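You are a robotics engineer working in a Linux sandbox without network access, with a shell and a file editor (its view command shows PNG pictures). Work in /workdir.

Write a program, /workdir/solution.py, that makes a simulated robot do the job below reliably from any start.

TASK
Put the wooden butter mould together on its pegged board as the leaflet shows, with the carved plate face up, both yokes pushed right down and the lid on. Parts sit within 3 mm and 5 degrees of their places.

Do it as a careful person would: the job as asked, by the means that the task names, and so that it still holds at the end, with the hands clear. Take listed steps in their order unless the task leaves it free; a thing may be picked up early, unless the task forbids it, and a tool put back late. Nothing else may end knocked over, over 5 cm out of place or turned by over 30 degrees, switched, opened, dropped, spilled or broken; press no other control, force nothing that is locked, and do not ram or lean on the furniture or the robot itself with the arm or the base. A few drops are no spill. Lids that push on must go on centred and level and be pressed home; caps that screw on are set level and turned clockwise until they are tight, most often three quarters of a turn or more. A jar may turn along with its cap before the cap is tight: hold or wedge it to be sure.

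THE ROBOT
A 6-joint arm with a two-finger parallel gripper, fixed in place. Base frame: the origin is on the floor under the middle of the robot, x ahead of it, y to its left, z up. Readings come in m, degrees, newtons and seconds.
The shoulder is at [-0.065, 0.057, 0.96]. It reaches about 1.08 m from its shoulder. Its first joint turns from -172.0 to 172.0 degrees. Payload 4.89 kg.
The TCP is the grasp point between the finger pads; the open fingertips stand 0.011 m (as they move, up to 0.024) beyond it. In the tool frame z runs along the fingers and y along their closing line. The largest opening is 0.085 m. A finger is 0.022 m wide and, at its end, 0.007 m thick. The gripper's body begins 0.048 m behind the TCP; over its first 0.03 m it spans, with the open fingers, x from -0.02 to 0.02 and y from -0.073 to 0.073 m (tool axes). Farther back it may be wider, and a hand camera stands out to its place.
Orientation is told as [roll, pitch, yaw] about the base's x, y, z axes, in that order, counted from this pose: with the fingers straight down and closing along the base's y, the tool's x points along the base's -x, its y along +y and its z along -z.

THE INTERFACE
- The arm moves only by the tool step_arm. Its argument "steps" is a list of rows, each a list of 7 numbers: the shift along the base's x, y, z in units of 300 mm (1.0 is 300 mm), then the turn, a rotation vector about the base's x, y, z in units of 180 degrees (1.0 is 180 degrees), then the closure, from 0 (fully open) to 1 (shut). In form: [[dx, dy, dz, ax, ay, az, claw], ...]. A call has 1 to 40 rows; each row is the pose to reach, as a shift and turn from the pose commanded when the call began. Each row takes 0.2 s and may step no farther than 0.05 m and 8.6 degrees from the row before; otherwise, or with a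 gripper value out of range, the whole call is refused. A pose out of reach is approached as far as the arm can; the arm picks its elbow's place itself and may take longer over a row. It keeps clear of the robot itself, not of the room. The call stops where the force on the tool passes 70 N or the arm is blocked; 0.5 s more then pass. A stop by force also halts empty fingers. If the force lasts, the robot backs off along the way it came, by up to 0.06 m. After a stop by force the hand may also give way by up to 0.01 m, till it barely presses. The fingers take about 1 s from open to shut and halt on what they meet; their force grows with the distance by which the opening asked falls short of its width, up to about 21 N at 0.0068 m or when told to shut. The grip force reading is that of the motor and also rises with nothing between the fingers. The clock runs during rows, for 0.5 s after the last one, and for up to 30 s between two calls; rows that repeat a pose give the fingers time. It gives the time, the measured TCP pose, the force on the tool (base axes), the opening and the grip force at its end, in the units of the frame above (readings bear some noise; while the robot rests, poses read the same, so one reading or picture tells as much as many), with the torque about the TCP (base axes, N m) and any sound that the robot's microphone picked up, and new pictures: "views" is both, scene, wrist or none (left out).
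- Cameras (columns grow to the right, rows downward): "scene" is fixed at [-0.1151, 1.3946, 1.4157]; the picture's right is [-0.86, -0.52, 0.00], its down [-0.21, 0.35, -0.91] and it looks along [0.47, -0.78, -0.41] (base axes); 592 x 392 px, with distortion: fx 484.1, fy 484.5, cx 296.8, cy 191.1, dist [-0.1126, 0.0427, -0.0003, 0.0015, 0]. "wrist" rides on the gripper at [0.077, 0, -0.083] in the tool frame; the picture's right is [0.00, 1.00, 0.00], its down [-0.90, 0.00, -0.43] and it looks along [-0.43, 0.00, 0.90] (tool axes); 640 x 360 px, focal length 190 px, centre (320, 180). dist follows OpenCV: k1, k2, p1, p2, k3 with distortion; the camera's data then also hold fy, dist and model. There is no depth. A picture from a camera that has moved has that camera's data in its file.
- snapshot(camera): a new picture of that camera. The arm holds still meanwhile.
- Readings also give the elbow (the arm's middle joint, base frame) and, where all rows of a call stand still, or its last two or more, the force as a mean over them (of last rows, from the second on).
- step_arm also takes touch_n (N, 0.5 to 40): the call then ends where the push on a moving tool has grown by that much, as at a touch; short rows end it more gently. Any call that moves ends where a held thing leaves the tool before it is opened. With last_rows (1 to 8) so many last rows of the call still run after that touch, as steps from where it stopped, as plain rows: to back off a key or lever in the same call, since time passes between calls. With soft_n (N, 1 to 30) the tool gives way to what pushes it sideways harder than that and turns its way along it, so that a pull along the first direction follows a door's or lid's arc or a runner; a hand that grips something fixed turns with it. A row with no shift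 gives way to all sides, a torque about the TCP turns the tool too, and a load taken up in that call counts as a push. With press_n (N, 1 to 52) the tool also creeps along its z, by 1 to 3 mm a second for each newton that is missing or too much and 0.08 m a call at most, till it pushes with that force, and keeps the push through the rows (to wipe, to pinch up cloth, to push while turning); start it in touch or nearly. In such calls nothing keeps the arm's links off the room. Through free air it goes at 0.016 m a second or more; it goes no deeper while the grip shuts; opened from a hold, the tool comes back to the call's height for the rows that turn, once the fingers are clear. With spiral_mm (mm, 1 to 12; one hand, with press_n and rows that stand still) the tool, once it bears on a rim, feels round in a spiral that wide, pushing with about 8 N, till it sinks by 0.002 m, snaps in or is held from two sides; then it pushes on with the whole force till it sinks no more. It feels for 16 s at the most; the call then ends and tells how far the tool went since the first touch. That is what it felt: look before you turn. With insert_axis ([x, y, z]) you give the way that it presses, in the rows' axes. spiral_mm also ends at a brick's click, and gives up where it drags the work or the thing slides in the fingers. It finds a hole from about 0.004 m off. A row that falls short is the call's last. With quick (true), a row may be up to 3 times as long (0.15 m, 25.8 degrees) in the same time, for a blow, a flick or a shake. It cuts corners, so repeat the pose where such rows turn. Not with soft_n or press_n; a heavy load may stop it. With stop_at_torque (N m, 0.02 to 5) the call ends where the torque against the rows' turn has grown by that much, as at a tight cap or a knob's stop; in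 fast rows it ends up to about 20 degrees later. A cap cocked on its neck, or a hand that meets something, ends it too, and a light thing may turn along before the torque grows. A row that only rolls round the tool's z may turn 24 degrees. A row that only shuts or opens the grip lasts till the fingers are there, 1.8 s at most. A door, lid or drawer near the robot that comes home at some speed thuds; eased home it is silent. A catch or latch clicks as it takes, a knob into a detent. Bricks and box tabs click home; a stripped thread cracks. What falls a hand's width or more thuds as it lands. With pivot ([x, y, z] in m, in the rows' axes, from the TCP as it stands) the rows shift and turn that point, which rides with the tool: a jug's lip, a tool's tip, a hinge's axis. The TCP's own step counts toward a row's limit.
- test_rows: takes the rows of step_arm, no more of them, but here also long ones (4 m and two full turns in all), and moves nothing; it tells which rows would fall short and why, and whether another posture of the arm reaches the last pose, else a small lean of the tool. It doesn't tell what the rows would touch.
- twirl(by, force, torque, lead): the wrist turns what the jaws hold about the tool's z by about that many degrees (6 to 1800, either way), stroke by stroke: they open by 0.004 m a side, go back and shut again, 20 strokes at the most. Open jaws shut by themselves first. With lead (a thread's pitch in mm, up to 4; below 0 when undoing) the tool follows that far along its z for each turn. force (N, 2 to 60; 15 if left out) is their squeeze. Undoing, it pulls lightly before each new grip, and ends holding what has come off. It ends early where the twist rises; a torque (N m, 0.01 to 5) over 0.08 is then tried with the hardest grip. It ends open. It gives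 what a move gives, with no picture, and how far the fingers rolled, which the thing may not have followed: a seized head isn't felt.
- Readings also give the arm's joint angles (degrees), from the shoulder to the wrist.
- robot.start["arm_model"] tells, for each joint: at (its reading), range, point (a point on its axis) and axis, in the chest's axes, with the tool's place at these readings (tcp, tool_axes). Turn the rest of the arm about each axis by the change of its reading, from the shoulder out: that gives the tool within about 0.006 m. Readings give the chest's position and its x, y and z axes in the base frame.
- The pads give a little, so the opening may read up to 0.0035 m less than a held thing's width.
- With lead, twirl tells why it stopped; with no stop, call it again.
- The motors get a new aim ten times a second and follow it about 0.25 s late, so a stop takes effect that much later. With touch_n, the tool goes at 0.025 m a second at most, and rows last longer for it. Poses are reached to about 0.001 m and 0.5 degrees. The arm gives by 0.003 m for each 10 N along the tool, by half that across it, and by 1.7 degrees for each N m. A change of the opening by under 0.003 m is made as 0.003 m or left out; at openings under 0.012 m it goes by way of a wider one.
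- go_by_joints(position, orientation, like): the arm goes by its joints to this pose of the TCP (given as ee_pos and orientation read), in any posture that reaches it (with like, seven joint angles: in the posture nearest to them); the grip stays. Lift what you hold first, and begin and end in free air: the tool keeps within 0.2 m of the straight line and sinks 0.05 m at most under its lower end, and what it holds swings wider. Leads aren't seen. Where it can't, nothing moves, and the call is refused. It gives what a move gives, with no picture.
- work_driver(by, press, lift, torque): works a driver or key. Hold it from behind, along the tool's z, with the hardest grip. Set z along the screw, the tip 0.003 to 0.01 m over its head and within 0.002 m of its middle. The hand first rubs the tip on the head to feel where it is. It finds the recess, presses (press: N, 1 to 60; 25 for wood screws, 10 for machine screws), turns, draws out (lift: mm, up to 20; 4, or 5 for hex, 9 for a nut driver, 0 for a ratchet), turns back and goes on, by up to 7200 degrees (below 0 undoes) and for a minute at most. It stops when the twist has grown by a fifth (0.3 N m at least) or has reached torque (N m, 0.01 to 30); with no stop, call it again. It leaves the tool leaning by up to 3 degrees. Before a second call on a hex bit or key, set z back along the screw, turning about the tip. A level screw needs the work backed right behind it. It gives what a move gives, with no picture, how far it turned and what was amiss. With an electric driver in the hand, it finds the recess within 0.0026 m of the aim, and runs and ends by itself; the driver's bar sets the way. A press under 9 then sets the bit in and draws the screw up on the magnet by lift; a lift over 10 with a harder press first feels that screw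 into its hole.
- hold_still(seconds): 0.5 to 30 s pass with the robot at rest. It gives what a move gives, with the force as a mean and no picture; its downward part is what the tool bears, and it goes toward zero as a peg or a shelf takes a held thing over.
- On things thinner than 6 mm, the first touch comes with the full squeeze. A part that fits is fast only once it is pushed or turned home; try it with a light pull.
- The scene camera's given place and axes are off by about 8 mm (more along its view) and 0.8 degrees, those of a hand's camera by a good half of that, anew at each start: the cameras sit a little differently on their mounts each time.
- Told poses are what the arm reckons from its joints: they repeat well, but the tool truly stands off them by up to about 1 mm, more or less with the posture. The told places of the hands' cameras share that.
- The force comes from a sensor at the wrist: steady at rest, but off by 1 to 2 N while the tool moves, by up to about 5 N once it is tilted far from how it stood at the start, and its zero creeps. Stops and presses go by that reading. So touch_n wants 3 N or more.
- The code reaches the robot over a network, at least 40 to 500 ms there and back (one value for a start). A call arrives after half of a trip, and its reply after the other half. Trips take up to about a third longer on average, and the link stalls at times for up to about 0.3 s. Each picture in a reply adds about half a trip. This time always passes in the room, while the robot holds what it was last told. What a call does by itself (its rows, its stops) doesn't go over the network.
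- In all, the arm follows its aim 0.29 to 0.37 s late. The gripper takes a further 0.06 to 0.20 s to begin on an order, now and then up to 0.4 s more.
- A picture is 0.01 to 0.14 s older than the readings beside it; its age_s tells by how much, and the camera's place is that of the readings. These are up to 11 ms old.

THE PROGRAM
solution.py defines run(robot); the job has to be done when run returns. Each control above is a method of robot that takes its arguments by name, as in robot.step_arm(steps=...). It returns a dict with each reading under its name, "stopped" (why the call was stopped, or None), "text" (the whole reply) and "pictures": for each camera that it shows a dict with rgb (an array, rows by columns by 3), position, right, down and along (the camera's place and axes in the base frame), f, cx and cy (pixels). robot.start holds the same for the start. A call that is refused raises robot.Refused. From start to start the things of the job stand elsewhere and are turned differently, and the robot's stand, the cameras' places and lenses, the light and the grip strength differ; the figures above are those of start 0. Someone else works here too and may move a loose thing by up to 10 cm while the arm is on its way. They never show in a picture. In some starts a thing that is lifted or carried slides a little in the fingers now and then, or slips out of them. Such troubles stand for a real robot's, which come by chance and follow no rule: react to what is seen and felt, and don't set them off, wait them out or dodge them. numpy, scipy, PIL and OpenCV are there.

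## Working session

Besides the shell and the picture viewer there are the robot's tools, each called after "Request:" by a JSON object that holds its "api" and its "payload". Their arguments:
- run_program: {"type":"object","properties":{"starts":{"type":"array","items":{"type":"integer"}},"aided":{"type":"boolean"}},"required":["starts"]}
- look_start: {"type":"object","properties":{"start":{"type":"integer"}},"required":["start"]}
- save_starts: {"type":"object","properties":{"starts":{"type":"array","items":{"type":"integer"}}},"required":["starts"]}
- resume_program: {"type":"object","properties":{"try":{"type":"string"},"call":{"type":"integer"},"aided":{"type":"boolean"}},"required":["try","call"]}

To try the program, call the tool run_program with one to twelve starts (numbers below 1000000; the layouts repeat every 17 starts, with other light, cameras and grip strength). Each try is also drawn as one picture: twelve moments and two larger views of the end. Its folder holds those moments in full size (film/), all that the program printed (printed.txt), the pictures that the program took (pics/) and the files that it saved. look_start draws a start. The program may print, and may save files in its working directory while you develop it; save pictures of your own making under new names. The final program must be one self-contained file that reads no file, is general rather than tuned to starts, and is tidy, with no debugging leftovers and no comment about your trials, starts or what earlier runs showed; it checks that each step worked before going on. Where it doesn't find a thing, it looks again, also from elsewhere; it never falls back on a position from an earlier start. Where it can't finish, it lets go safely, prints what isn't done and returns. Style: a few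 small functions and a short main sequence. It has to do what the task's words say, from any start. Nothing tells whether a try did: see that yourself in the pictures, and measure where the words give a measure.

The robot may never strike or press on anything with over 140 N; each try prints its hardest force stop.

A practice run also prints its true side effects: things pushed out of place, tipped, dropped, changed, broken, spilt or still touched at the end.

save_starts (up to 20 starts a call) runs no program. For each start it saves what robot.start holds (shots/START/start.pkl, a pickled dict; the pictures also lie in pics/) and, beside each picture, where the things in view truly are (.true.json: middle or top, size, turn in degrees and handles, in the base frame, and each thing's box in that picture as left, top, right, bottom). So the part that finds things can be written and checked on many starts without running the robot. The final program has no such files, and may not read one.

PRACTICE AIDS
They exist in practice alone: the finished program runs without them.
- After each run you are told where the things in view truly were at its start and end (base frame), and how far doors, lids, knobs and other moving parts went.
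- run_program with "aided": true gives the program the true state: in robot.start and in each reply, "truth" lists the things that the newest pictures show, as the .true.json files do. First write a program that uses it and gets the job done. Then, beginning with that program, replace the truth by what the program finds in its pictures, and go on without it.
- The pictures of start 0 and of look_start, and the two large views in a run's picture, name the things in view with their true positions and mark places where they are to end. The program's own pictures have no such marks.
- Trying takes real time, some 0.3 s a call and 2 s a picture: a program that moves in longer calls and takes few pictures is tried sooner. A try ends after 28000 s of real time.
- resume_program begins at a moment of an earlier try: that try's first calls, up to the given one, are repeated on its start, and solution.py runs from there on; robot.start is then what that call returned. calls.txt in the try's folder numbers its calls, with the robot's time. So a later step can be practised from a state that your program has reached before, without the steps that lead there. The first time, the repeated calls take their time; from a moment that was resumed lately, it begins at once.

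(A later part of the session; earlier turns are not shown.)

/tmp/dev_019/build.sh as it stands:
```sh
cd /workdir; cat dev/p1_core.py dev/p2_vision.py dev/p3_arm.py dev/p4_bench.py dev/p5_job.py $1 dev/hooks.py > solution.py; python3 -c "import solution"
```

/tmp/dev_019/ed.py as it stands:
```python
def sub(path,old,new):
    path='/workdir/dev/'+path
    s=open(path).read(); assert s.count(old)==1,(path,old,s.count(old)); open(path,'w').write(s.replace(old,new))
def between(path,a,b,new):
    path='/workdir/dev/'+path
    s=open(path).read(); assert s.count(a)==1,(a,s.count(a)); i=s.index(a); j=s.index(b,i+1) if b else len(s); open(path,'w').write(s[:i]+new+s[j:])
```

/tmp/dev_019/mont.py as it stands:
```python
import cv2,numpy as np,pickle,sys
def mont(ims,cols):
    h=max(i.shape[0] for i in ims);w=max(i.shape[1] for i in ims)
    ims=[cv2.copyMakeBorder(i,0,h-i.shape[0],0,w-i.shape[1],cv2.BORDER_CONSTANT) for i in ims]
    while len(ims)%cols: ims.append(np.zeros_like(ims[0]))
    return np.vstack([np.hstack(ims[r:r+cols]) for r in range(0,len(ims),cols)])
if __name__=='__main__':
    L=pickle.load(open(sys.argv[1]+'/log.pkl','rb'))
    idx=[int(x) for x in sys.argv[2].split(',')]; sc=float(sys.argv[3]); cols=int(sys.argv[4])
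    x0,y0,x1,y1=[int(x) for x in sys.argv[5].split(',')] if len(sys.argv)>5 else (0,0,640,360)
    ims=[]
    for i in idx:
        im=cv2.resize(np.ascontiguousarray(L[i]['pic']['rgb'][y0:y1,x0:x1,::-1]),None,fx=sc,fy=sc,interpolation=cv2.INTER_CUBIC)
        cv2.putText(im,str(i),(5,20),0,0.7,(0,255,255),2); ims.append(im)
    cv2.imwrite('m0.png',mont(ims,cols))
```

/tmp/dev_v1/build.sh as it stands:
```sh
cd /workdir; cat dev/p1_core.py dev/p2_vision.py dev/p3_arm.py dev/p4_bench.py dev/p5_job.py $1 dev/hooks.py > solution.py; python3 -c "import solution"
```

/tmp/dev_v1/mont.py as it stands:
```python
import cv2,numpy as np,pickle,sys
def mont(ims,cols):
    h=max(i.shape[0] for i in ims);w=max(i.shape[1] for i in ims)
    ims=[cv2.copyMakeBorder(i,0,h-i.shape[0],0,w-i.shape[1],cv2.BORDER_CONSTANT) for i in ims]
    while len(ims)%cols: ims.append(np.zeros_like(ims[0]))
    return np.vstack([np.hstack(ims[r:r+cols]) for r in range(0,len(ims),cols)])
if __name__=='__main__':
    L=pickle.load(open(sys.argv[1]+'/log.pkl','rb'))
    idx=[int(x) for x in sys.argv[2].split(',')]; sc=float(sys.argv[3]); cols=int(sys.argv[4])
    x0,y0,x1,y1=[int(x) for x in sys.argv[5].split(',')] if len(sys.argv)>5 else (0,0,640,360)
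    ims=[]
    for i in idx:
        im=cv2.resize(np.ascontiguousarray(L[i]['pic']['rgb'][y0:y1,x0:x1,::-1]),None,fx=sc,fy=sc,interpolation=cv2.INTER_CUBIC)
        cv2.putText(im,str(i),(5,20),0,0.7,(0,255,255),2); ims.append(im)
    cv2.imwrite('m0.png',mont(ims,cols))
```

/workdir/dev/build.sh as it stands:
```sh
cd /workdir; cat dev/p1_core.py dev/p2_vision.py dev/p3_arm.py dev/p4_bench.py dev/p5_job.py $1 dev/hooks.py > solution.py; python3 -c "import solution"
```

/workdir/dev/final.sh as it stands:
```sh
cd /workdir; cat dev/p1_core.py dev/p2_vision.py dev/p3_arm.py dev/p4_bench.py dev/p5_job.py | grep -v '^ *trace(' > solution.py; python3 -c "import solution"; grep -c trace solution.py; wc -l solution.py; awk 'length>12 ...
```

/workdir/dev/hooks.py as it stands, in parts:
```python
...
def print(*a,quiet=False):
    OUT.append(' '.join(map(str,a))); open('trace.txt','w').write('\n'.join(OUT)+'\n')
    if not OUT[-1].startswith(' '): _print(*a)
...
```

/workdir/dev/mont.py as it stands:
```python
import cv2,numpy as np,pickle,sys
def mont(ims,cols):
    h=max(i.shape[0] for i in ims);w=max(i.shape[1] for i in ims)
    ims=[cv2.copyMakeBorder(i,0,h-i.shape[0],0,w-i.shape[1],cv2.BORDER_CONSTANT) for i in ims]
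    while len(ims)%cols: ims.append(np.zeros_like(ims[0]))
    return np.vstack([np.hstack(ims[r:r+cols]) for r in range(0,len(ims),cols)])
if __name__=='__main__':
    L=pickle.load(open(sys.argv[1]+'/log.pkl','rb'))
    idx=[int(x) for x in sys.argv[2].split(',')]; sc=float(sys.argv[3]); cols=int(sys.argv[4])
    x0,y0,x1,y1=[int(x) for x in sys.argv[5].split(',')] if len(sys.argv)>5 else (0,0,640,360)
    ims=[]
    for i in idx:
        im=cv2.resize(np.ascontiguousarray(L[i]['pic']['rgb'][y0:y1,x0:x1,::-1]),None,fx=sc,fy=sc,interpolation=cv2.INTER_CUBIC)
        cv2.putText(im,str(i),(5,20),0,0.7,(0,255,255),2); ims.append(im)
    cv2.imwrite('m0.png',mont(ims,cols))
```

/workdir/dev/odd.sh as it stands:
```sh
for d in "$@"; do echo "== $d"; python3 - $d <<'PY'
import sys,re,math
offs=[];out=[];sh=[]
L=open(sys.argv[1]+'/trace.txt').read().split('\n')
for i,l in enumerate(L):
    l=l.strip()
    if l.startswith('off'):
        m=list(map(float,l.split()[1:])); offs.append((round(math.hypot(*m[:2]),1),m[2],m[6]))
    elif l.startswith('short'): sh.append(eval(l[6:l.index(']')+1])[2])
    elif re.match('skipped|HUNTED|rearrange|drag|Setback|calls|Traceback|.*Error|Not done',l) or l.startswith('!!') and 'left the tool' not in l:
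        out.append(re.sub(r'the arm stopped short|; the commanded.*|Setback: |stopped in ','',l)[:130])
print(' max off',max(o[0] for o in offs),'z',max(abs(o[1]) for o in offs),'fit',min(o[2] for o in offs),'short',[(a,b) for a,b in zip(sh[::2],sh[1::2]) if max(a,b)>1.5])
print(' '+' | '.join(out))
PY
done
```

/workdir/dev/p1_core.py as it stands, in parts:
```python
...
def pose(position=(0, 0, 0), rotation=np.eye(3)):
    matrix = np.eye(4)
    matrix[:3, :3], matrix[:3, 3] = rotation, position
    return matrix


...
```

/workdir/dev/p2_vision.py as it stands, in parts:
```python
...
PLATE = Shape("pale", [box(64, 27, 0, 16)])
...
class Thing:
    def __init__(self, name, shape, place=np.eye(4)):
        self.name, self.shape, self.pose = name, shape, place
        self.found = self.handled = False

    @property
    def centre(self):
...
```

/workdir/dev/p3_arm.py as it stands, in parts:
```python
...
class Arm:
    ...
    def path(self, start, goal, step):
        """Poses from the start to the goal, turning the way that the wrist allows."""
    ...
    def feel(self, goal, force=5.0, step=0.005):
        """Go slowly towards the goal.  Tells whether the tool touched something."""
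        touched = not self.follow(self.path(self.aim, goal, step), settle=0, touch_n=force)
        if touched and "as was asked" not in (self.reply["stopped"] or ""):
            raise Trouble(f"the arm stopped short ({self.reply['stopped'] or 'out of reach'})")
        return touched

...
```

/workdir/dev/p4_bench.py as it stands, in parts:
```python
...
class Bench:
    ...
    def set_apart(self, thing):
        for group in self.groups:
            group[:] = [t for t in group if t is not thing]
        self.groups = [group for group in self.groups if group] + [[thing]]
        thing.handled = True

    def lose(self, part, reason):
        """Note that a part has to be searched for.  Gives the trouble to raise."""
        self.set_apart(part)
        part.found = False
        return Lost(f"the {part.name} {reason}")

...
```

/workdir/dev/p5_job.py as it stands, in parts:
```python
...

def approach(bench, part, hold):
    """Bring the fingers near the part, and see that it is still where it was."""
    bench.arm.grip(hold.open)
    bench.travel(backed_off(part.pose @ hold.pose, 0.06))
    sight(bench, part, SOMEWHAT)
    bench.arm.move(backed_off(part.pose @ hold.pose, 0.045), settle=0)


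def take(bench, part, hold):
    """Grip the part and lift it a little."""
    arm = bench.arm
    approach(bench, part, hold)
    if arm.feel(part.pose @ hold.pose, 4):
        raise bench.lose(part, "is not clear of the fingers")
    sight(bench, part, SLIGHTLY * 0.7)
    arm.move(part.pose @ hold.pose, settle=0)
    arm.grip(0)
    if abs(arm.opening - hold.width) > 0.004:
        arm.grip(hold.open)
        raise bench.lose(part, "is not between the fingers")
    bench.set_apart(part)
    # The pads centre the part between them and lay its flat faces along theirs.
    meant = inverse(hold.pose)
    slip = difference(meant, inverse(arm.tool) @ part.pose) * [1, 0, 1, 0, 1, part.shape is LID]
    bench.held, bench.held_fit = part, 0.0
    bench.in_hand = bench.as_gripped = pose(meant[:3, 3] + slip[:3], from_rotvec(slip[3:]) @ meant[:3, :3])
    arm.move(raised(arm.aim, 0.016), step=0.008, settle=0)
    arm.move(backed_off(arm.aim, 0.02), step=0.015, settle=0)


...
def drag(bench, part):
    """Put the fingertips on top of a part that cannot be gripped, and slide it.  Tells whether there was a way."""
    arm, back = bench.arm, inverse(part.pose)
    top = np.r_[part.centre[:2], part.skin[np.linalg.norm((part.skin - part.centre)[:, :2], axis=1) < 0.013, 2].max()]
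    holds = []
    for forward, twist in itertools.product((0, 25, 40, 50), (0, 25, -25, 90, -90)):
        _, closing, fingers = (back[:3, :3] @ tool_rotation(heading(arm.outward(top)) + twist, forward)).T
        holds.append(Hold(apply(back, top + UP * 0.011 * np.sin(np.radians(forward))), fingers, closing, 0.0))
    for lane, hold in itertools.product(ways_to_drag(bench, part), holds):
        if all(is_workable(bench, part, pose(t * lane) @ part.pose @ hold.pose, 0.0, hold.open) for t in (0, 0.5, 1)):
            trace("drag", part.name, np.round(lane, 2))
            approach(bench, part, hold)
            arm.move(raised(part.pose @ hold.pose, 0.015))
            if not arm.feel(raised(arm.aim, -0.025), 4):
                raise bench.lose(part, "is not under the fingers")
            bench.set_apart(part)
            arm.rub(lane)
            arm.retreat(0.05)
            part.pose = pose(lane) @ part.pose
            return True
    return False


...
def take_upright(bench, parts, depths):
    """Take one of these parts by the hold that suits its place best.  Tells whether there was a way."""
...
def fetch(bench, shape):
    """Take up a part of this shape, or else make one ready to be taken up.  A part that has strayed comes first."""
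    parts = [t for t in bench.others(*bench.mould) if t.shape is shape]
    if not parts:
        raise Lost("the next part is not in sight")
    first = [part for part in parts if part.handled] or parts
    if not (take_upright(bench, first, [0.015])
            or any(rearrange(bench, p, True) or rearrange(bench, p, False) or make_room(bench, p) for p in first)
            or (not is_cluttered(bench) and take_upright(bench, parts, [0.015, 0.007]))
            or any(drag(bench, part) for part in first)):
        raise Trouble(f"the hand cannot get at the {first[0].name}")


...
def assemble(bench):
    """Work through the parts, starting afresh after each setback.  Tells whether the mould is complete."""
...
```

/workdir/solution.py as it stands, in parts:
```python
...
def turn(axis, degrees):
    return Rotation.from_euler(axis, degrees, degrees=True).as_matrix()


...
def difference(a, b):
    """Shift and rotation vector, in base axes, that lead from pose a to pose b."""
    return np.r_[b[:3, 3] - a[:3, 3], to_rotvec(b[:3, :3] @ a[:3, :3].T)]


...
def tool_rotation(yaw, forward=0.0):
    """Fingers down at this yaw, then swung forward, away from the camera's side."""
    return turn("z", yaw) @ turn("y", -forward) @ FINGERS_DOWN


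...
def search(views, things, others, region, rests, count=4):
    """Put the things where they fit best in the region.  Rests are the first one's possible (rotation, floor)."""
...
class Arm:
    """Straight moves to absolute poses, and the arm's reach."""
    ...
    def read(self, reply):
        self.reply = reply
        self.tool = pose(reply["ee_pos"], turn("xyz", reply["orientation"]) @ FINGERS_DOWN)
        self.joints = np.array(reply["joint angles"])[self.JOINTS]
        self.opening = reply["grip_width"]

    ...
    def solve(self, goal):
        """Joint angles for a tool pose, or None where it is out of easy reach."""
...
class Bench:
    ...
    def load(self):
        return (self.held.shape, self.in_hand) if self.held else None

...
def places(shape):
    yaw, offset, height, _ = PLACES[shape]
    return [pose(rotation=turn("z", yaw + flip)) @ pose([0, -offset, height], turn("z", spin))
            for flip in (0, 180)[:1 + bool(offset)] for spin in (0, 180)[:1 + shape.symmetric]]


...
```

View /workdir/m0.png

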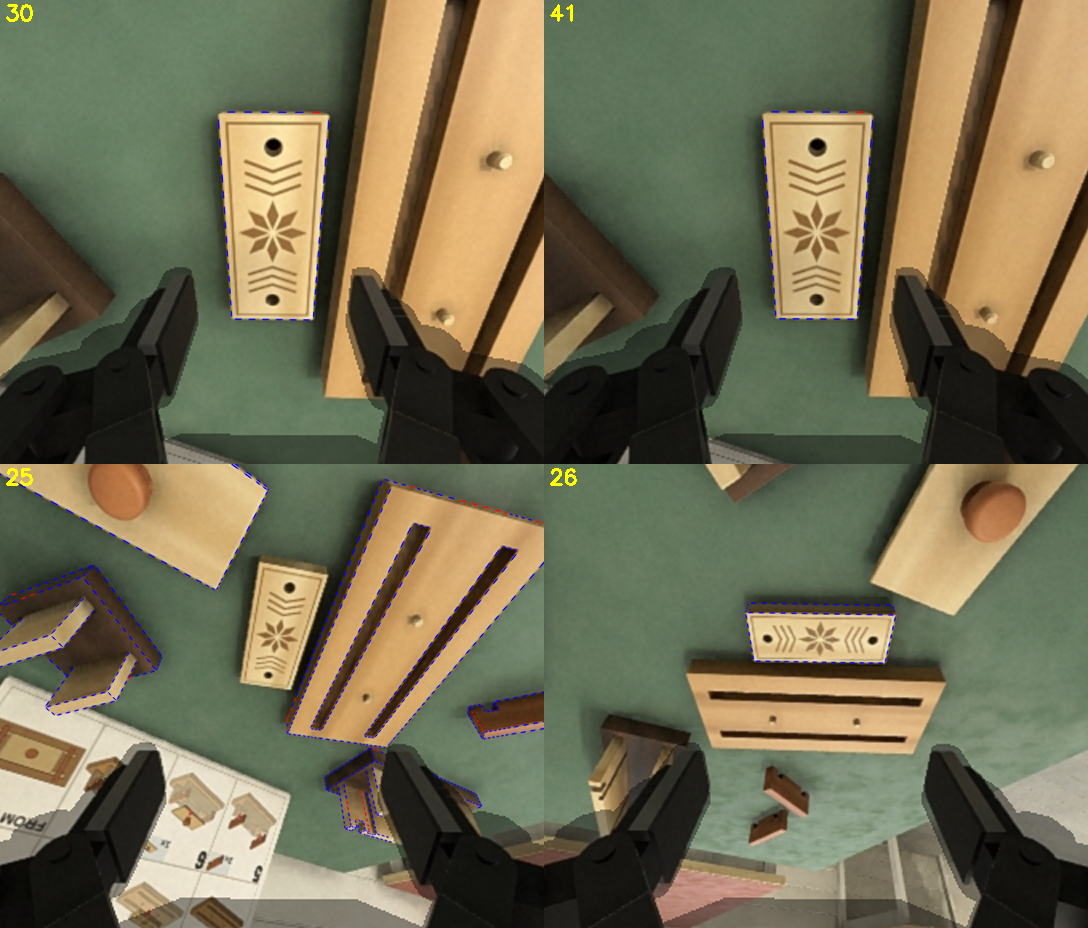

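```bash
cd /workdir && python3 - <<'E'
import sys; sys.path.insert(0,'dev')
from ed import *
sub('p2_vision.py','''        self.found = self.handled = False
''','''        self.found = self.handled = False
        self.missed_grips = 0
''')
sub('p5_job.py','''    approach(bench, part, hold)
    if arm.feel(part.pose @ hold.pose, 4):
''','''    approach(bench, part, hold)
    part.missed_grips += 1
    if arm.feel(part.pose @ hold.pose, 4):
''')
sub('p5_job.py','''        raise bench.lose(part, "is not between the fingers")
    bench.set_apart(part)
''','''        raise bench.lose(part, "is not between the fingers")
    bench.set_apart(part)
    part.missed_grips = 0
''')
sub('p5_job.py','''            part.pose = pose(lane) @ part.pose
''','''            part.pose, part.missed_grips = pose(lane) @ part.pose, 0
''')
sub('p5_job.py','''    if not (take_upright(bench, first, [0.015])
''','''    if not (any(part.missed_grips > 1 and drag(bench, part) for part in first)
            or take_upright(bench, first, [0.015])
''')
E
cat > /tmp/c.py <<'E'
ORDER=(PLATE,)
print(assemble(bench))
E
python3 dev/resume.py 041_start13 30 /tmp/c.py
```

```text
call 90 held None [['board'], ['long side', 'long side', 'holder'], ['end', 'end', 'holder'], ['yoke'], ['yoke'], ['plate'], ['lid']]
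```

Request:
{"api": "resume_program", "payload": {"try": "041_start13", "call": 90, "aided": true}}

```text
start 13: the program ran to its end; ended at 440 s after 105 calls; force stops 0; side effects: none; picture: runs/042_start13/film.png
truly, at the start (base frame, m): mould board middle [0.636, 0.244, 0.755], turned 29.0 degrees; carved plate middle [0.808, -0.149, 0.748], turned -96.0 degrees; long mould side middle [0.749, 0.506, 0.786], turned -82.0 degrees; short mould end middle [0.82, 0.045, 0.781], turned -121.0 degrees; locking yoke middle [0.54, 0.58, 0.759], turned 169.0 degrees; long mould side middle [0.807, 0.515, 0.786], turned 98.0 degrees; short mould end middle [0.791, -0.005, 0.781], turned -121.0 degrees; locking yoke middle [0.575, 0.428, 0.759], turned -119.0 degrees; mould lid middle [0.658, 0.003, 0.765], turned -80.0 degrees
truly, at the end (base frame, m): mould board middle [0.636, 0.244, 0.755], turned 29.0 degrees; carved plate middle [0.636, 0.244, 0.77], turned 29.0 degrees; long mould side middle [0.749, 0.506, 0.786], turned -82.0 degrees; short mould end middle [0.82, 0.045, 0.781], turned -121.0 degrees; locking yoke middle [0.54, 0.58, 0.759], turned 169.0 degrees; long mould side middle [0.807, 0.515, 0.786], turned 98.0 degrees; short mould end middle [0.791, -0.005, 0.781], turned -121.0 degrees; locking yoke middle [0.575, 0.428, 0.759], turned -119.0 degrees; mould lid middle [0.661, -0.149, 0.765], turned 167.0 degrees; long draining holder middle [0.778, 0.511, 0.751], turned -82.0 degrees; short draining holder middle [0.805, 0.02, 0.751], turned -121.0 degrees; butter mould leaflet middle [1.02, 0.183, 0.873], turned -89.0 degrees
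Setback: the plate is not clear of the fingers.
Setback: the plate is not clear of the fingers.
True
calls 105 pictures 36 robot time 439.8 cpu 24
```

```bash
cd /workdir && sh dev/odd.sh runs/042* | cut -c1-900; grep upright runs/042*/trace.txt
```

```text
== runs/042_start13
 max off 0.4 z 0.44 fit 0.98 short []
 the plate is not clear of the fingers. | HUNTED [16] plate 0.86 at [688.0, 151.0, 748.0] up [-0.0, -0.0, 1.0] off 1.1 | the plate is not clear of the fingers. | HUNTED [27] plate 0.86 at [688.0, 151.0, 748.0] up [0.0, -0.0, 1.0] off 1.1 | drag plate [-0.03 -0.04  0.  ] | calls 105 pictures 36 robot time 439.8 cpu 24
     upright 0.007
     upright 0.007
     upright None
```

```bash
cd /workdir && sh dev/final.sh && cp solution.py dev/final_v4.py && python3 - <<'E'
import ast,re,collections
src=open('solution.py').read(); t=ast.parse(src)
names=collections.Counter(re.findall(r'[A-Za-z_]\w*',src))
defs=[n.name for n in ast.walk(t) if isinstance(n,(ast.FunctionDef,ast.ClassDef))]+[x.id for n in t.body if isinstance(n,ast.Assign) for a in n.targets for x in ast.walk(a) if isinstance(x,ast.Name)]
print('unused',[d for d in defs if names[d]<2 and not d.startswith('__')])
print('longest',sorted(((n.end_lineno-n.lineno+1,n.name) for n in ast.walk(t) if isinstance(n,ast.FunctionDef)),reverse=True)[:5])
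print([l for l in src.split('\n') if re.search(r'open\(|pickle|truth|start \d|trial',l)])
E
cat > dev/chk.py <<'E'
"""Paste 'truly, at the end' lines on stdin: offsets of the parts from their places."""
import sys,re,numpy as np
W={'carved plate':(0,0,.770),'long mould side':(0,.034,.788),'short mould end':(.071,0,.793),'locking yoke':(.094,0,.819),'mould lid':(0,0,.837)}
for l in sys.stdin:
    T=[(n.strip(),np.array(eval(p)),float(a)) for n,p,a in re.findall(r'([a-z ]+) middle (\[[^\]]*\]), turned (-?[\d.]+)',l)]
    if not T: continue
    _,c,a=T[0]; r=np.radians(a); R=np.array([[np.cos(r),np.sin(r),0],[-np.sin(r),np.cos(r),0],[0,0,1]])
    print(l[:3],[(n.split()[-1],round(float(np.linalg.norm(np.abs(R@(p-c*[1,1,0]))-W[n]))*1e3,1),round((b-a+45)%90-45)) for n,p,b in T if n in W])
E
```

```text
0
1602 solution.py
unused []
longest [(29, 'outlines'), (27, 'likely_boxes'), (26, 'roam'), (23, '__init__'), (22, 'take')]
[]
```

Request:
{"api": "run_program", "payload": {"starts": [61,62,63,64,65,66]}}

```text
start 61: the program ran to its end; ended at 508 s after 287 calls; force stops 0; side effects: none; picture: runs/043_start61/film.png
truly, at the start (base frame, m): mould board middle [0.574, 0.249, 0.755], turned -39.0 degrees; carved plate middle [0.747, -0.181, 0.748], turned 163.0 degrees; long mould side middle [0.709, 0.553, 0.786], turned -110.0 degrees; short mould end middle [0.745, 0.073, 0.781], turned -83.0 degrees; locking yoke middle [0.477, 0.558, 0.759], turned 11.0 degrees; long mould side middle [0.763, 0.533, 0.786], turned 70.0 degrees; short mould end middle [0.752, 0.016, 0.781], turned -83.0 degrees; locking yoke middle [0.522, 0.453, 0.759], turned -62.0 degrees; mould lid middle [0.599, -0.016, 0.765], turned 139.0 degrees; short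 draining holder middle [0.748, 0.044, 0.751], turned -83.0 degrees
truly, at the end (base frame, m): mould board middle [0.574, 0.25, 0.755], turned -38.0 degrees; long mould side middle [0.595, 0.277, 0.788], turned 142.0 degrees; short mould end middle [0.519, 0.294, 0.793], turned -38.0 degrees; locking yoke middle [0.648, 0.192, 0.819], turned -39.0 degrees; long mould side middle [0.553, 0.224, 0.788], turned -38.0 degrees; short mould end middle [0.63, 0.206, 0.793], turned -38.0 degrees; locking yoke middle [0.501, 0.309, 0.819], turned -38.0 degrees; mould lid middle [0.574, 0.251, 0.837], turned 142.0 degrees; short draining holder middle [0.748, 0.044, 0.751], turned -83.0 degrees; butter mould leaflet middle [0.954, 0.195, 0.873], turned -93.0 degrees; long draining holder middle [0.736, 0.543, 0.751], turned -110.0 degrees
The butter mould is assembled.

start 62: the program ran to its end; ended at 523 s after 294 calls; force stops 0; side effects: none; picture: runs/043_start62/film.png
truly, at the start (base frame, m): mould board middle [0.624, 0.359, 0.755], turned -3.0 degrees; carved plate middle [1.014, 0.151, 0.748], turned -28.0 degrees; long mould side middle [0.416, 0.608, 0.786], turned -36.0 degrees; short mould end middle [0.829, 0.269, 0.781], turned -80.0 degrees; locking yoke middle [0.288, 0.558, 0.759], turned 24.0 degrees; long mould side middle [0.45, 0.655, 0.786], turned 144.0 degrees; short mould end middle [0.839, 0.212, 0.781], turned -80.0 degrees; locking yoke middle [0.321, 0.365, 0.759], turned -29.0 degrees; mould lid middle [0.737, 0.064, 0.765], turned 153.0 degrees
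truly, at the end (base frame, m): mould board middle [0.624, 0.36, 0.755], turned -3.0 degrees; long mould side middle [0.622, 0.326, 0.788], turned -3.0 degrees; short mould end middle [0.553, 0.363, 0.793], turned -3.0 degrees; locking yoke middle [0.718, 0.354, 0.819], turned -3.0 degrees; long mould side middle [0.626, 0.394, 0.788], turned 177.0 degrees; locking yoke middle [0.53, 0.365, 0.819], turned -3.0 degrees; mould lid middle [0.624, 0.36, 0.837], turned 177.0 degrees; short draining holder middle [0.834, 0.24, 0.751], turned -80.0 degrees; butter mould leaflet middle [0.919, 0.524, 0.873], turned -44.0 degrees; long draining holder middle [0.433, 0.631, 0.751], turned -36.0 degrees
The butter mould is assembled.

start 63: the program ran to its end; ended at 126 s after 53 calls; force stops 0; side effects: none; picture: runs/043_start63/film.png
truly, at the start (base frame, m): mould board middle [0.622, 0.156, 0.755], turned -6.0 degrees; carved plate middle [0.868, -0.099, 0.748], turned -26.0 degrees; long mould side middle [0.716, 0.455, 0.786], turned -88.0 degrees; short mould end middle [0.713, 0.029, 0.781], turned -78.0 degrees; locking yoke middle [0.613, 0.504, 0.759], turned 88.0 degrees; long mould side middle [0.774, 0.457, 0.786], turned 92.0 degrees; short mould end middle [0.725, -0.028, 0.781], turned -78.0 degrees; locking yoke middle [0.581, 0.314, 0.759], turned -114.0 degrees; mould lid middle [0.452, -0.028, 0.765], turned -58.0 degrees
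truly, at the end (base frame, m): mould board middle [0.622, 0.156, 0.755], turned -6.0 degrees; carved plate middle [0.868, -0.099, 0.748], turned -26.0 degrees; long mould side middle [0.716, 0.455, 0.786], turned -88.0 degrees; short mould end middle [0.713, 0.029, 0.781], turned -78.0 degrees; locking yoke middle [0.613, 0.504, 0.759], turned 88.0 degrees; long mould side middle [0.774, 0.457, 0.786], turned 92.0 degrees; short mould end middle [0.725, -0.028, 0.781], turned -78.0 degrees; locking yoke middle [0.581, 0.314, 0.759], turned -114.0 degrees; mould lid middle [0.452, -0.028, 0.765], turned -58.0 degrees
Setback: the arm stopped short (out of reach).
Setback: the arm stopped short (out of reach).
Setback: the arm stopped short (out of reach).
Setback: the arm stopped short (out of reach).
Setback: the arm stopped short (out of reach).
Setback: the arm stopped short (out of reach).
Setback: the arm stopped short (out of reach).
Setback: the arm stopped short (out of reach).
Setback: the arm stopped short (out of reach).
Setback: the arm stopped short (out of reach).
Setback: the arm stopped short (out of reach).
Setback: the arm stopped short (out of reach).
Setback: the arm stopped short (out of reach).
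Setback: the arm stopped short (out of reach).
Setback: the arm stopped short (out of reach).
Setback: the arm stopped short (out of reach).
Setback: the arm stopped short (out of reach).
Setback: the arm stopped short (out of reach).
Setback: the arm stopped short (out of reach).
Not done. Still to be fitted: carved plate, long side, long side, end, end, yoke, yoke, lid.

start 64: the program ran to its end; ended at 651 s after 363 calls; force stops 0; side effects: none; picture: runs/043_start64/film.png
truly, at the start (base frame, m): mould board middle [0.636, 0.245, 0.755], turned 29.0 degrees; carved plate middle [0.808, -0.148, 0.748], turned -96.0 degrees; long mould side middle [0.749, 0.507, 0.786], turned -82.0 degrees; short mould end middle [0.82, 0.045, 0.781], turned -121.0 degrees; locking yoke middle [0.539, 0.58, 0.759], turned 169.0 degrees; long mould side middle [0.807, 0.515, 0.786], turned 98.0 degrees; short mould end middle [0.791, -0.005, 0.781], turned -121.0 degrees; locking yoke middle [0.575, 0.428, 0.759], turned -119.0 degrees; mould lid middle [0.658, 0.003, 0.765], turned -80.0 degrees; short draining holder middle [0.805, 0.02, 0.751], turned -121.0 degrees
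truly, at the end (base frame, m): mould board middle [0.634, 0.239, 0.755], turned 29.0 degrees; long mould side middle [0.617, 0.269, 0.788], turned -151.0 degrees; locking yoke middle [0.552, 0.193, 0.819], turned 29.0 degrees; long mould side middle [0.65, 0.209, 0.788], turned 29.0 degrees; short mould end middle [0.572, 0.205, 0.793], turned -151.0 degrees; locking yoke middle [0.716, 0.284, 0.819], turned -151.0 degrees; mould lid middle [0.634, 0.24, 0.837], turned 29.0 degrees; long draining holder middle [0.778, 0.511, 0.751], turned -82.0 degrees; short draining holder middle [0.805, 0.02, 0.751], turned -121.0 degrees; butter mould leaflet middle [1.02, 0.184, 0.873], turned -89.0 degrees
Setback: the arm stopped short (stopped in row 2: the held thing left the tool; the commanded pose is now the measured one).
The butter mould is assembled.

start 65: the program ran to its end; ended at 551 s after 307 calls; force stops 0; side effects: none; picture: runs/043_start65/film.png
truly, at the start (base frame, m): mould board middle [0.615, 0.341, 0.755], turned 96.0 degrees; carved plate middle [0.926, -0.181, 0.748], turned -114.0 degrees; long mould side middle [0.763, 0.53, 0.786], turned -82.0 degrees; short mould end middle [0.829, 0.11, 0.781], turned -64.0 degrees; locking yoke middle [0.675, 0.619, 0.759], turned 149.0 degrees; long mould side middle [0.821, 0.538, 0.786], turned 98.0 degrees; short mould end middle [0.854, 0.058, 0.781], turned -64.0 degrees; locking yoke middle [0.63, 0.507, 0.759], turned -83.0 degrees; mould lid middle [0.648, -0.046, 0.765], turned -34.0 degrees; short draining holder middle [0.841, 0.084, 0.751], turned -64.0 degrees
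truly, at the end (base frame, m): mould board middle [0.616, 0.342, 0.755], turned 96.0 degrees; long mould side middle [0.582, 0.338, 0.788], turned -84.0 degrees; locking yoke middle [0.625, 0.248, 0.819], turned 96.0 degrees; long mould side middle [0.65, 0.345, 0.788], turned 96.0 degrees; short mould end middle [0.609, 0.412, 0.793], turned -84.0 degrees; locking yoke middle [0.606, 0.435, 0.819], turned -84.0 degrees; mould lid middle [0.616, 0.342, 0.837], turned 96.0 degrees; long draining holder middle [0.792, 0.534, 0.751], turned -81.0 degrees; short draining holder middle [0.841, 0.084, 0.751], turned -64.0 degrees
The butter mould is assembled.

start 66: the program ran to its end; ended at 627 s after 303 calls; force stops 0; side effects: none; picture: runs/043_start66/film.png
truly, at the start (base frame, m): mould board middle [0.343, 0.447, 0.755], turned -69.0 degrees; carved plate middle [0.816, 0.34, 0.748], turned -57.0 degrees; long mould side middle [0.276, 0.795, 0.786], turned -23.0 degrees; short mould end middle [0.54, 0.57, 0.781], turned -66.0 degrees; locking yoke middle [0.081, 0.651, 0.759], turned 168.0 degrees; long mould side middle [0.299, 0.848, 0.786], turned 157.0 degrees; short mould end middle [0.564, 0.517, 0.781], turned -66.0 degrees; locking yoke middle [0.172, 0.582, 0.759], turned 97.0 degrees; mould lid middle [0.63, 0.303, 0.765], turned 53.0 degrees; short draining holder middle [0.552, 0.544, 0.751], turned -66.0 degrees
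truly, at the end (base frame, m): mould board middle [0.348, 0.447, 0.755], turned -68.0 degrees; long mould side middle [0.38, 0.46, 0.788], turned 112.0 degrees; locking yoke middle [0.383, 0.36, 0.819], turned 112.0 degrees; long mould side middle [0.316, 0.434, 0.788], turned -68.0 degrees; short mould end middle [0.375, 0.381, 0.793], turned -68.0 degrees; locking yoke middle [0.312, 0.534, 0.819], turned 112.0 degrees; mould lid middle [0.348, 0.448, 0.837], turned 112.0 degrees; short draining holder middle [0.552, 0.544, 0.751], turned -66.0 degrees; long draining holder middle [0.287, 0.821, 0.751], turned -23.0 degrees
The butter mould is assembled.
```

View /workdir/runs/043_start63/film.png

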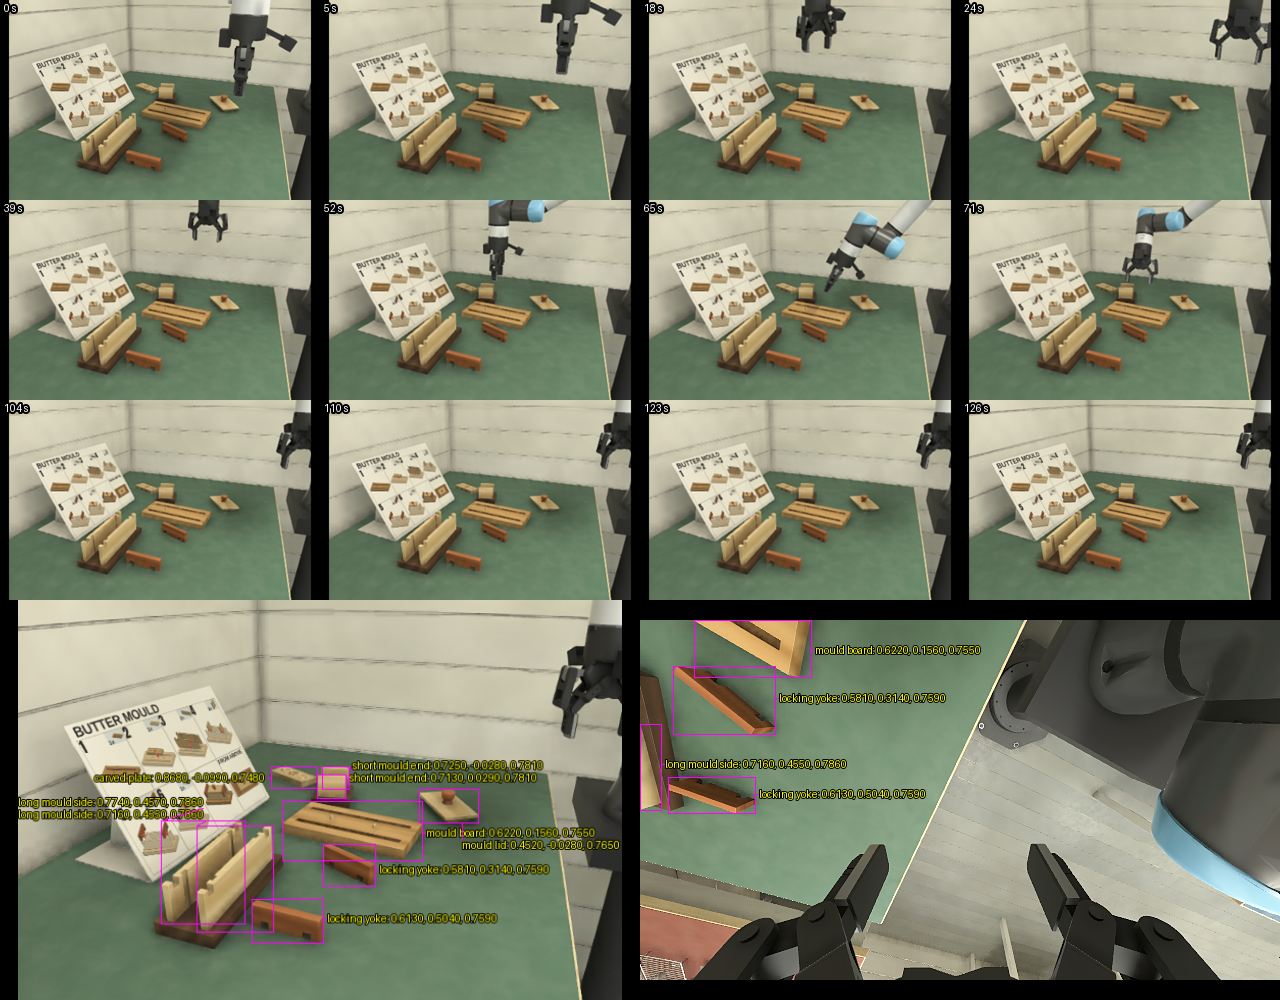

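```bash
cd /workdir && head -14 runs/043_start63/calls.txt | tr '\n' ';'; ls runs/043_start63/pics | tr '\n' ' '
```

```text
1 2.3 s step_arm;2 4.0 s step_arm;3 5.4 s step_arm;4 8.6 s step_arm;5 9.0 s snapshot;6 12.5 s step_arm;7 12.9 s snapshot;8 18.1 s step_arm;9 18.5 s snapshot;10 23.8 s step_arm;11 24.2 s snapshot;12 27.6 s step_arm;13 28.0 s snapshot;14 31.5 s step_arm;000_scene.json 000_scene.png 000_wrist.json 000_wrist.png 006_wrist.json 006_wrist.png 009_wrist.json 009_wrist.png 012_wrist.json 012_wrist.png 015_wrist.json 015_wrist.png 017_wrist.json 017_wrist.png 020_wrist.json 020_wrist.png 022_wrist.json 022_wrist.png 025_wrist.json 025_wrist.png 027_wrist.json 027_wrist.png 030_wrist.json 030_wrist.png 033_wrist.json 033_wrist.png 035_wrist.json 035_wrist.png 038_wrist.json 038_wrist.png 041_wrist.json 041_wrist.png 043_wrist.json 043_wrist.png 
```

Request:
{"api": "save_starts", "payload": {"starts": [63]}}

```text
shots/63: start.pkl, pics/000_scene.true.json, pics/000_wrist.true.json
```

```bash
cd /workdir && sed -n '30,53p' runs/043_start63/calls.txt | tr '\n' ';'; for n in 009 012 015 017 020 022 041 043; do python3 -c "
import json;d=json.load(open('runs/043_start63/pics/${n}_wrist.json'));print('$n',[round(x,2) for x in d['position']],end=' ')"; done; sh dev/build.sh; cat >> solution.py <<'E'
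def _run(robot):
    print(robot.start['text'])
    bench=type('B',(),{})(); arm=Arm(robot); print(arm.solve(arm.tool), arm.limits.tolist(), arm.base)
E
```

```text
30 70.6 s step_arm;31 71.0 s snapshot;32 73.8 s step_arm;33 74.2 s snapshot;34 97.9 s step_arm;35 99.5 s step_arm;36 101.0 s step_arm;37 102.4 s step_arm;38 103.9 s step_arm;39 105.3 s step_arm;40 106.8 s step_arm;41 108.3 s step_arm;42 109.7 s step_arm;43 111.2 s step_arm;44 112.6 s step_arm;45 114.1 s step_arm;46 115.5 s step_arm;47 117.0 s step_arm;48 118.5 s step_arm;49 119.9 s step_arm;50 121.4 s step_arm;51 122.8 s step_arm;52 124.3 s step_arm;53 125.8 s step_arm;009 [0.57, 0.14, 1.14] 012 [0.51, 0.36, 1.14] 015 [0.28, 0.29, 1.14] 017 [0.55, 0.25, 1.14] 020 [0.81, 0.21, 1.14] 022 [0.78, -0.01, 1.14] 041 [0.64, 0.0, 0.92] 043 [0.63, 0.09, 0.95] 
```

Request:
{"api": "resume_program", "payload": {"try": "043_start63", "call": 34, "aided": true}}

```text
start 63: the program ran to its end; ended at 98 s after 0 calls; force stops 0; side effects: none; picture: runs/045_start63/film.png
truly, at the start (base frame, m): mould board middle [0.622, 0.156, 0.755], turned -6.0 degrees; carved plate middle [0.868, -0.099, 0.748], turned -26.0 degrees; long mould side middle [0.716, 0.455, 0.786], turned -88.0 degrees; short mould end middle [0.713, 0.029, 0.781], turned -78.0 degrees; locking yoke middle [0.613, 0.504, 0.759], turned 88.0 degrees; long mould side middle [0.774, 0.457, 0.786], turned 92.0 degrees; short mould end middle [0.725, -0.028, 0.781], turned -78.0 degrees; locking yoke middle [0.581, 0.314, 0.759], turned -114.0 degrees; mould lid middle [0.452, -0.028, 0.765], turned -58.0 degrees
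truly, at the end (base frame, m): mould board middle [0.622, 0.156, 0.755], turned -6.0 degrees; carved plate middle [0.868, -0.099, 0.748], turned -26.0 degrees; long mould side middle [0.716, 0.455, 0.786], turned -88.0 degrees; short mould end middle [0.713, 0.029, 0.781], turned -78.0 degrees; locking yoke middle [0.613, 0.504, 0.759], turned 88.0 degrees; long mould side middle [0.774, 0.457, 0.786], turned 92.0 degrees; short mould end middle [0.725, -0.028, 0.781], turned -78.0 degrees; locking yoke middle [0.581, 0.314, 0.759], turned -114.0 degrees; mould lid middle [0.452, -0.028, 0.765], turned -58.0 degrees
time_s: 97.9
ee_pos: [0.2164, 0.2396, 1.0033]
orientation: [0.0, 0.0, 115.7]
ft_force: [0.6, -0.4, 0.0]
moment: [0.07, 0.07, -0.03]
grip_width: 0.0852
grasp_force: 0.0
joint angles: [28.9, -33.2, 0.0, 133.5, 100.3, 90.0, -86.8]
elbow: [-0.1469, -0.1059, 1.3159]
out of reach, approached as far as the arm can: row 13 (row 13: the arm would meet the robot's body; short by 0.03 m and 2.0 degrees)
joints allow a turn about the tool's z of: [260.0, -80.0]
chest position: [-0.0001, -0.0001, 0.9601]
chest axes: [[1.0, 0.0001, 0.0], [-0.0001, 1.0, 0.0], [0.0, 0.0, 1.0]]
[ 28.93144245 -33.22701025 133.5537053  100.32234366  90.00052435
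 -86.76395389] [[-165.0, 165.0], [-90.0, 107.0], [16.0, 159.0], [-61.0, 268.0], [-165.0, 165.0], [-171.0, 171.0]] [ 5.99e-02 -9.40e-05  0.00e+00]
calls 0 pictures 0 robot time None cpu 0
```

```bash
cd /workdir && python3 - <<'E'
import cv2,sys,glob,json,numpy as np
sys.path.insert(0,'dev')
from mont import mont
ims=[]
for n in (0,6,9,12,15,17,20,22,25,27,30,33):
    f=f'runs/043_start63/pics/{n:03d}_wrist'; im=cv2.resize(cv2.imread(f+'.png'),None,fx=.55,fy=.55); p=json.load(open(f+'.json'))['position']
    cv2.putText(im,f'{n} {np.round(p,2)}',(5,20),0,0.55,(0,255,255),2); ims.append(im)
cv2.imwrite('m0.png',mont(ims,4))
E
```

```text
(no output)
```

View /workdir/m0.png

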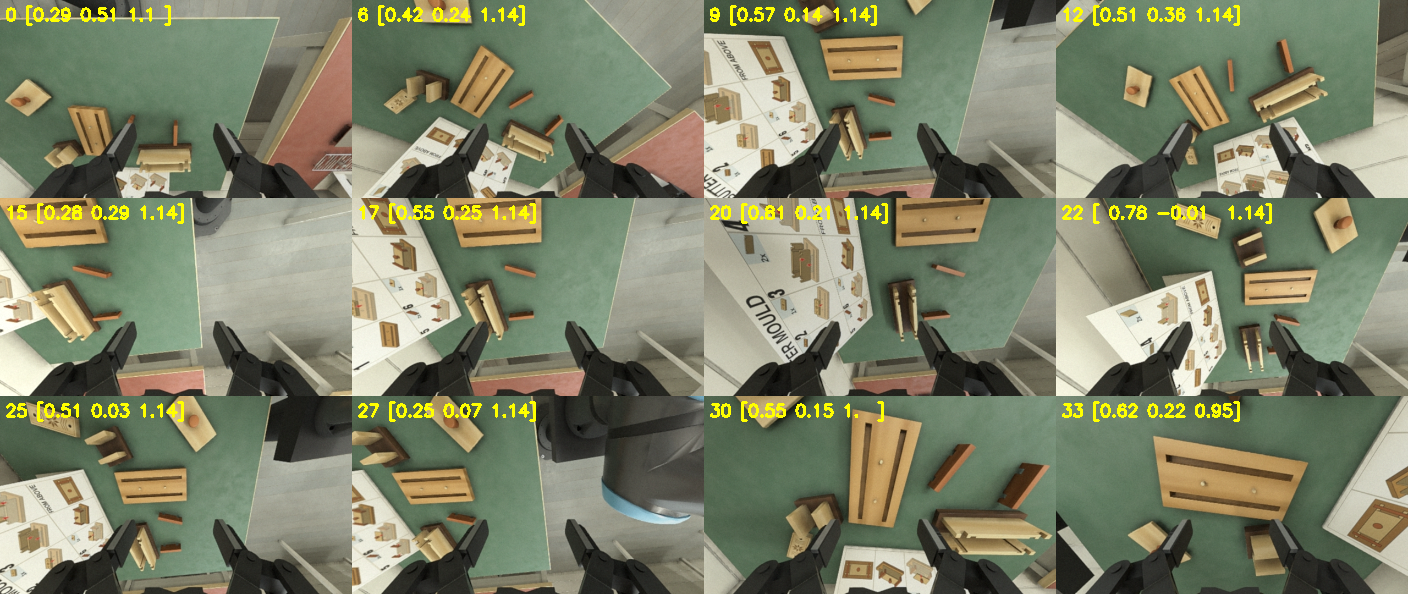

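```bash
cd /workdir && python3 - <<'E'
import glob,pickle,re,numpy as np
lo=[]
for f in sorted(glob.glob('runs/*/calls.pkl')):
    try: C=pickle.load(open(f,'rb')); J=np.array([eval(re.search(r'joint angles: (\[.*\])',c[-1]).group(1)) for c in C])
    except Exception: continue
    if len(J)<20: continue
    i=J[:,1].argmin(); lo.append((J[i,1],J[i,0],f.split('/')[1],C[i][0],sum('robot\'s body' in c[-1] for c in C)))
lo.sort(); print(len(lo),[(float(a),float(b),c,d,e) for a,b,c,d,e in lo[:8]],np.percentile([l[0] for l in lo],[10,50,90]),[l[2] for l in lo if l[4]])
E
sh dev/build.sh; cat >> solution.py <<'E'
def _run(robot):
    arm=Arm(robot); arm.claw=0
    for z in (0.86,1.06,1.16):
        row=[]
        for az in (-60,-30,0,30,60,90,120):
            r0=None
            for r in (0.42,0.38,0.34,0.30,0.26):
                g=pose(arm.base+turn('z',az)@[r,0,z],tool_rotation(az+40)); mid=pose(arm.base+turn('z',(az+57)/2)@[.55,0,1.1],tool_rotation((az+97)/2)); far=pose(arm.base+turn('z',az)@[.55,0,z],g[:3,:3])
                t=robot.test_rows(steps=[[*(difference(arm.aim,p)/np.repeat([0.3,np.pi],3)).tolist(),0] for p in (mid,far,g)])['text']
                if 'body' in t or 'itself' in t: j=arm.solve(g); r0=(r,None if j is None else round(j[1])); break
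            row.append((az,r0))
        print(z,row)
    print(t[:300])
E
```

```text
71 [(-46.2, -26.6, '028_start2', 232, 0), (-40.6, -20.3, '022_start0', 291, 0), (-38.3, -1.6, '027_start50', 16, 0), (-28.5, -46.0, '041_start12', 411, 0), (-26.8, 4.4, '027_start53', 219, 0), (-26.5, 4.0, '014_start19', 200, 0), (-23.5, 3.8, '022_start2', 181, 0), (-22.6, 14.2, '034_start5', 330, 0)] [-22.6  -7.9  -0.7] ['020_start0']
```

Request:
{"api": "resume_program", "payload": {"try": "043_start63", "call": 34, "aided": true}}

```text
start 63: the program ran to its end; ended at 98 s after 1 calls; force stops 0; side effects: none; picture: runs/046_start63/film.png
truly, at the start (base frame, m): mould board middle [0.622, 0.156, 0.755], turned -6.0 degrees; carved plate middle [0.868, -0.099, 0.748], turned -26.0 degrees; long mould side middle [0.716, 0.455, 0.786], turned -88.0 degrees; short mould end middle [0.713, 0.029, 0.781], turned -78.0 degrees; locking yoke middle [0.613, 0.504, 0.759], turned 88.0 degrees; long mould side middle [0.774, 0.457, 0.786], turned 92.0 degrees; short mould end middle [0.725, -0.028, 0.781], turned -78.0 degrees; locking yoke middle [0.581, 0.314, 0.759], turned -114.0 degrees; mould lid middle [0.452, -0.028, 0.765], turned -58.0 degrees
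truly, at the end (base frame, m): mould board middle [0.622, 0.156, 0.755], turned -6.0 degrees; carved plate middle [0.868, -0.099, 0.748], turned -26.0 degrees; long mould side middle [0.716, 0.455, 0.786], turned -88.0 degrees; short mould end middle [0.713, 0.029, 0.781], turned -78.0 degrees; locking yoke middle [0.613, 0.504, 0.759], turned 88.0 degrees; long mould side middle [0.774, 0.457, 0.786], turned 92.0 degrees; short mould end middle [0.725, -0.028, 0.781], turned -78.0 degrees; locking yoke middle [0.581, 0.314, 0.759], turned -114.0 degrees; mould lid middle [0.452, -0.028, 0.765], turned -58.0 degrees
Traceback (most recent call last):
  File "solution.py", line 1684, in run
    try: _run(spy)
         ~~~~^^^^^
  File "solution.py", line 1707, in _run
    t=robot.test_rows(steps=[[*(difference(arm.aim,p)/np.repeat([0.3,np.pi],3)).tolist(),0] for p in (mid,far,g)])['text']
      ~~~~~~~~~~~~~~~^^^^^^^^^^^^^^^^^^^^^^^^^^^^^^^^^^^^^^^^^^^^^^^^^^^^^^^^^^^^^^^^^^^^^^^^^^^^^^^^^^^^^^^^^^^^^
  File "solution.py", line 1677, in g
    if extra: print('  !! call',s.n,extra,r['ee_pos'],r['grip_width'])
                                          ~^^^^^^^^^^
KeyError: 'ee_pos'

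calls 1 pictures 0 robot time None cpu 0
```

```bash
cd /workdir && sed -i 's/t=robot.test_rows/t=robot.r.test_rows/' solution.py
```

```text
(no output)
```

Request:
{"api": "resume_program", "payload": {"try": "043_start63", "call": 31, "aided": true}}

```text
start 63: the program ran to its end; ended at 103 s after 85 calls; force stops 0; side effects: none; picture: runs/047_start63/film.png
truly, at the start (base frame, m): mould board middle [0.622, 0.156, 0.755], turned -6.0 degrees; carved plate middle [0.868, -0.099, 0.748], turned -26.0 degrees; long mould side middle [0.716, 0.455, 0.786], turned -88.0 degrees; short mould end middle [0.713, 0.029, 0.781], turned -78.0 degrees; locking yoke middle [0.613, 0.504, 0.759], turned 88.0 degrees; long mould side middle [0.774, 0.457, 0.786], turned 92.0 degrees; short mould end middle [0.725, -0.028, 0.781], turned -78.0 degrees; locking yoke middle [0.581, 0.314, 0.759], turned -114.0 degrees; mould lid middle [0.452, -0.028, 0.765], turned -58.0 degrees
truly, at the end (base frame, m): mould board middle [0.622, 0.156, 0.755], turned -6.0 degrees; carved plate middle [0.868, -0.099, 0.748], turned -26.0 degrees; long mould side middle [0.716, 0.455, 0.786], turned -88.0 degrees; short mould end middle [0.713, 0.029, 0.781], turned -78.0 degrees; locking yoke middle [0.613, 0.504, 0.759], turned 88.0 degrees; long mould side middle [0.774, 0.457, 0.786], turned 92.0 degrees; short mould end middle [0.725, -0.028, 0.781], turned -78.0 degrees; locking yoke middle [0.581, 0.314, 0.759], turned -114.0 degrees; mould lid middle [0.452, -0.028, 0.765], turned -58.0 degrees; short draining holder middle [0.719, 0.001, 0.751], turned -78.0 degrees; butter mould leaflet middle [0.971, 0.257, 0.873], turned -93.0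 degrees; long draining holder middle [0.745, 0.456, 0.751], turned -88.0 degrees
0.86 [(-60, None), (-30, None), (0, None), (30, None), (60, None), (90, (0.26, -26)), (120, (0.34, -9))]
1.06 [(-60, None), (-30, None), (0, None), (30, None), (60, (0.34, -25)), (90, (0.38, -18)), (120, (0.42, -12))]
1.16 [(-60, None), (-30, None), (0, None), (30, None), (60, (0.34, -24)), (90, (0.38, -18)), (120, (0.42, -13))]
would fall short: row 3 (row 3: the arm would meet the robot's body; short by 0.06 m and 0.0 degrees; another posture of the arm reaches the last pose)
calls 0 pictures 0 robot time None cpu 0
```

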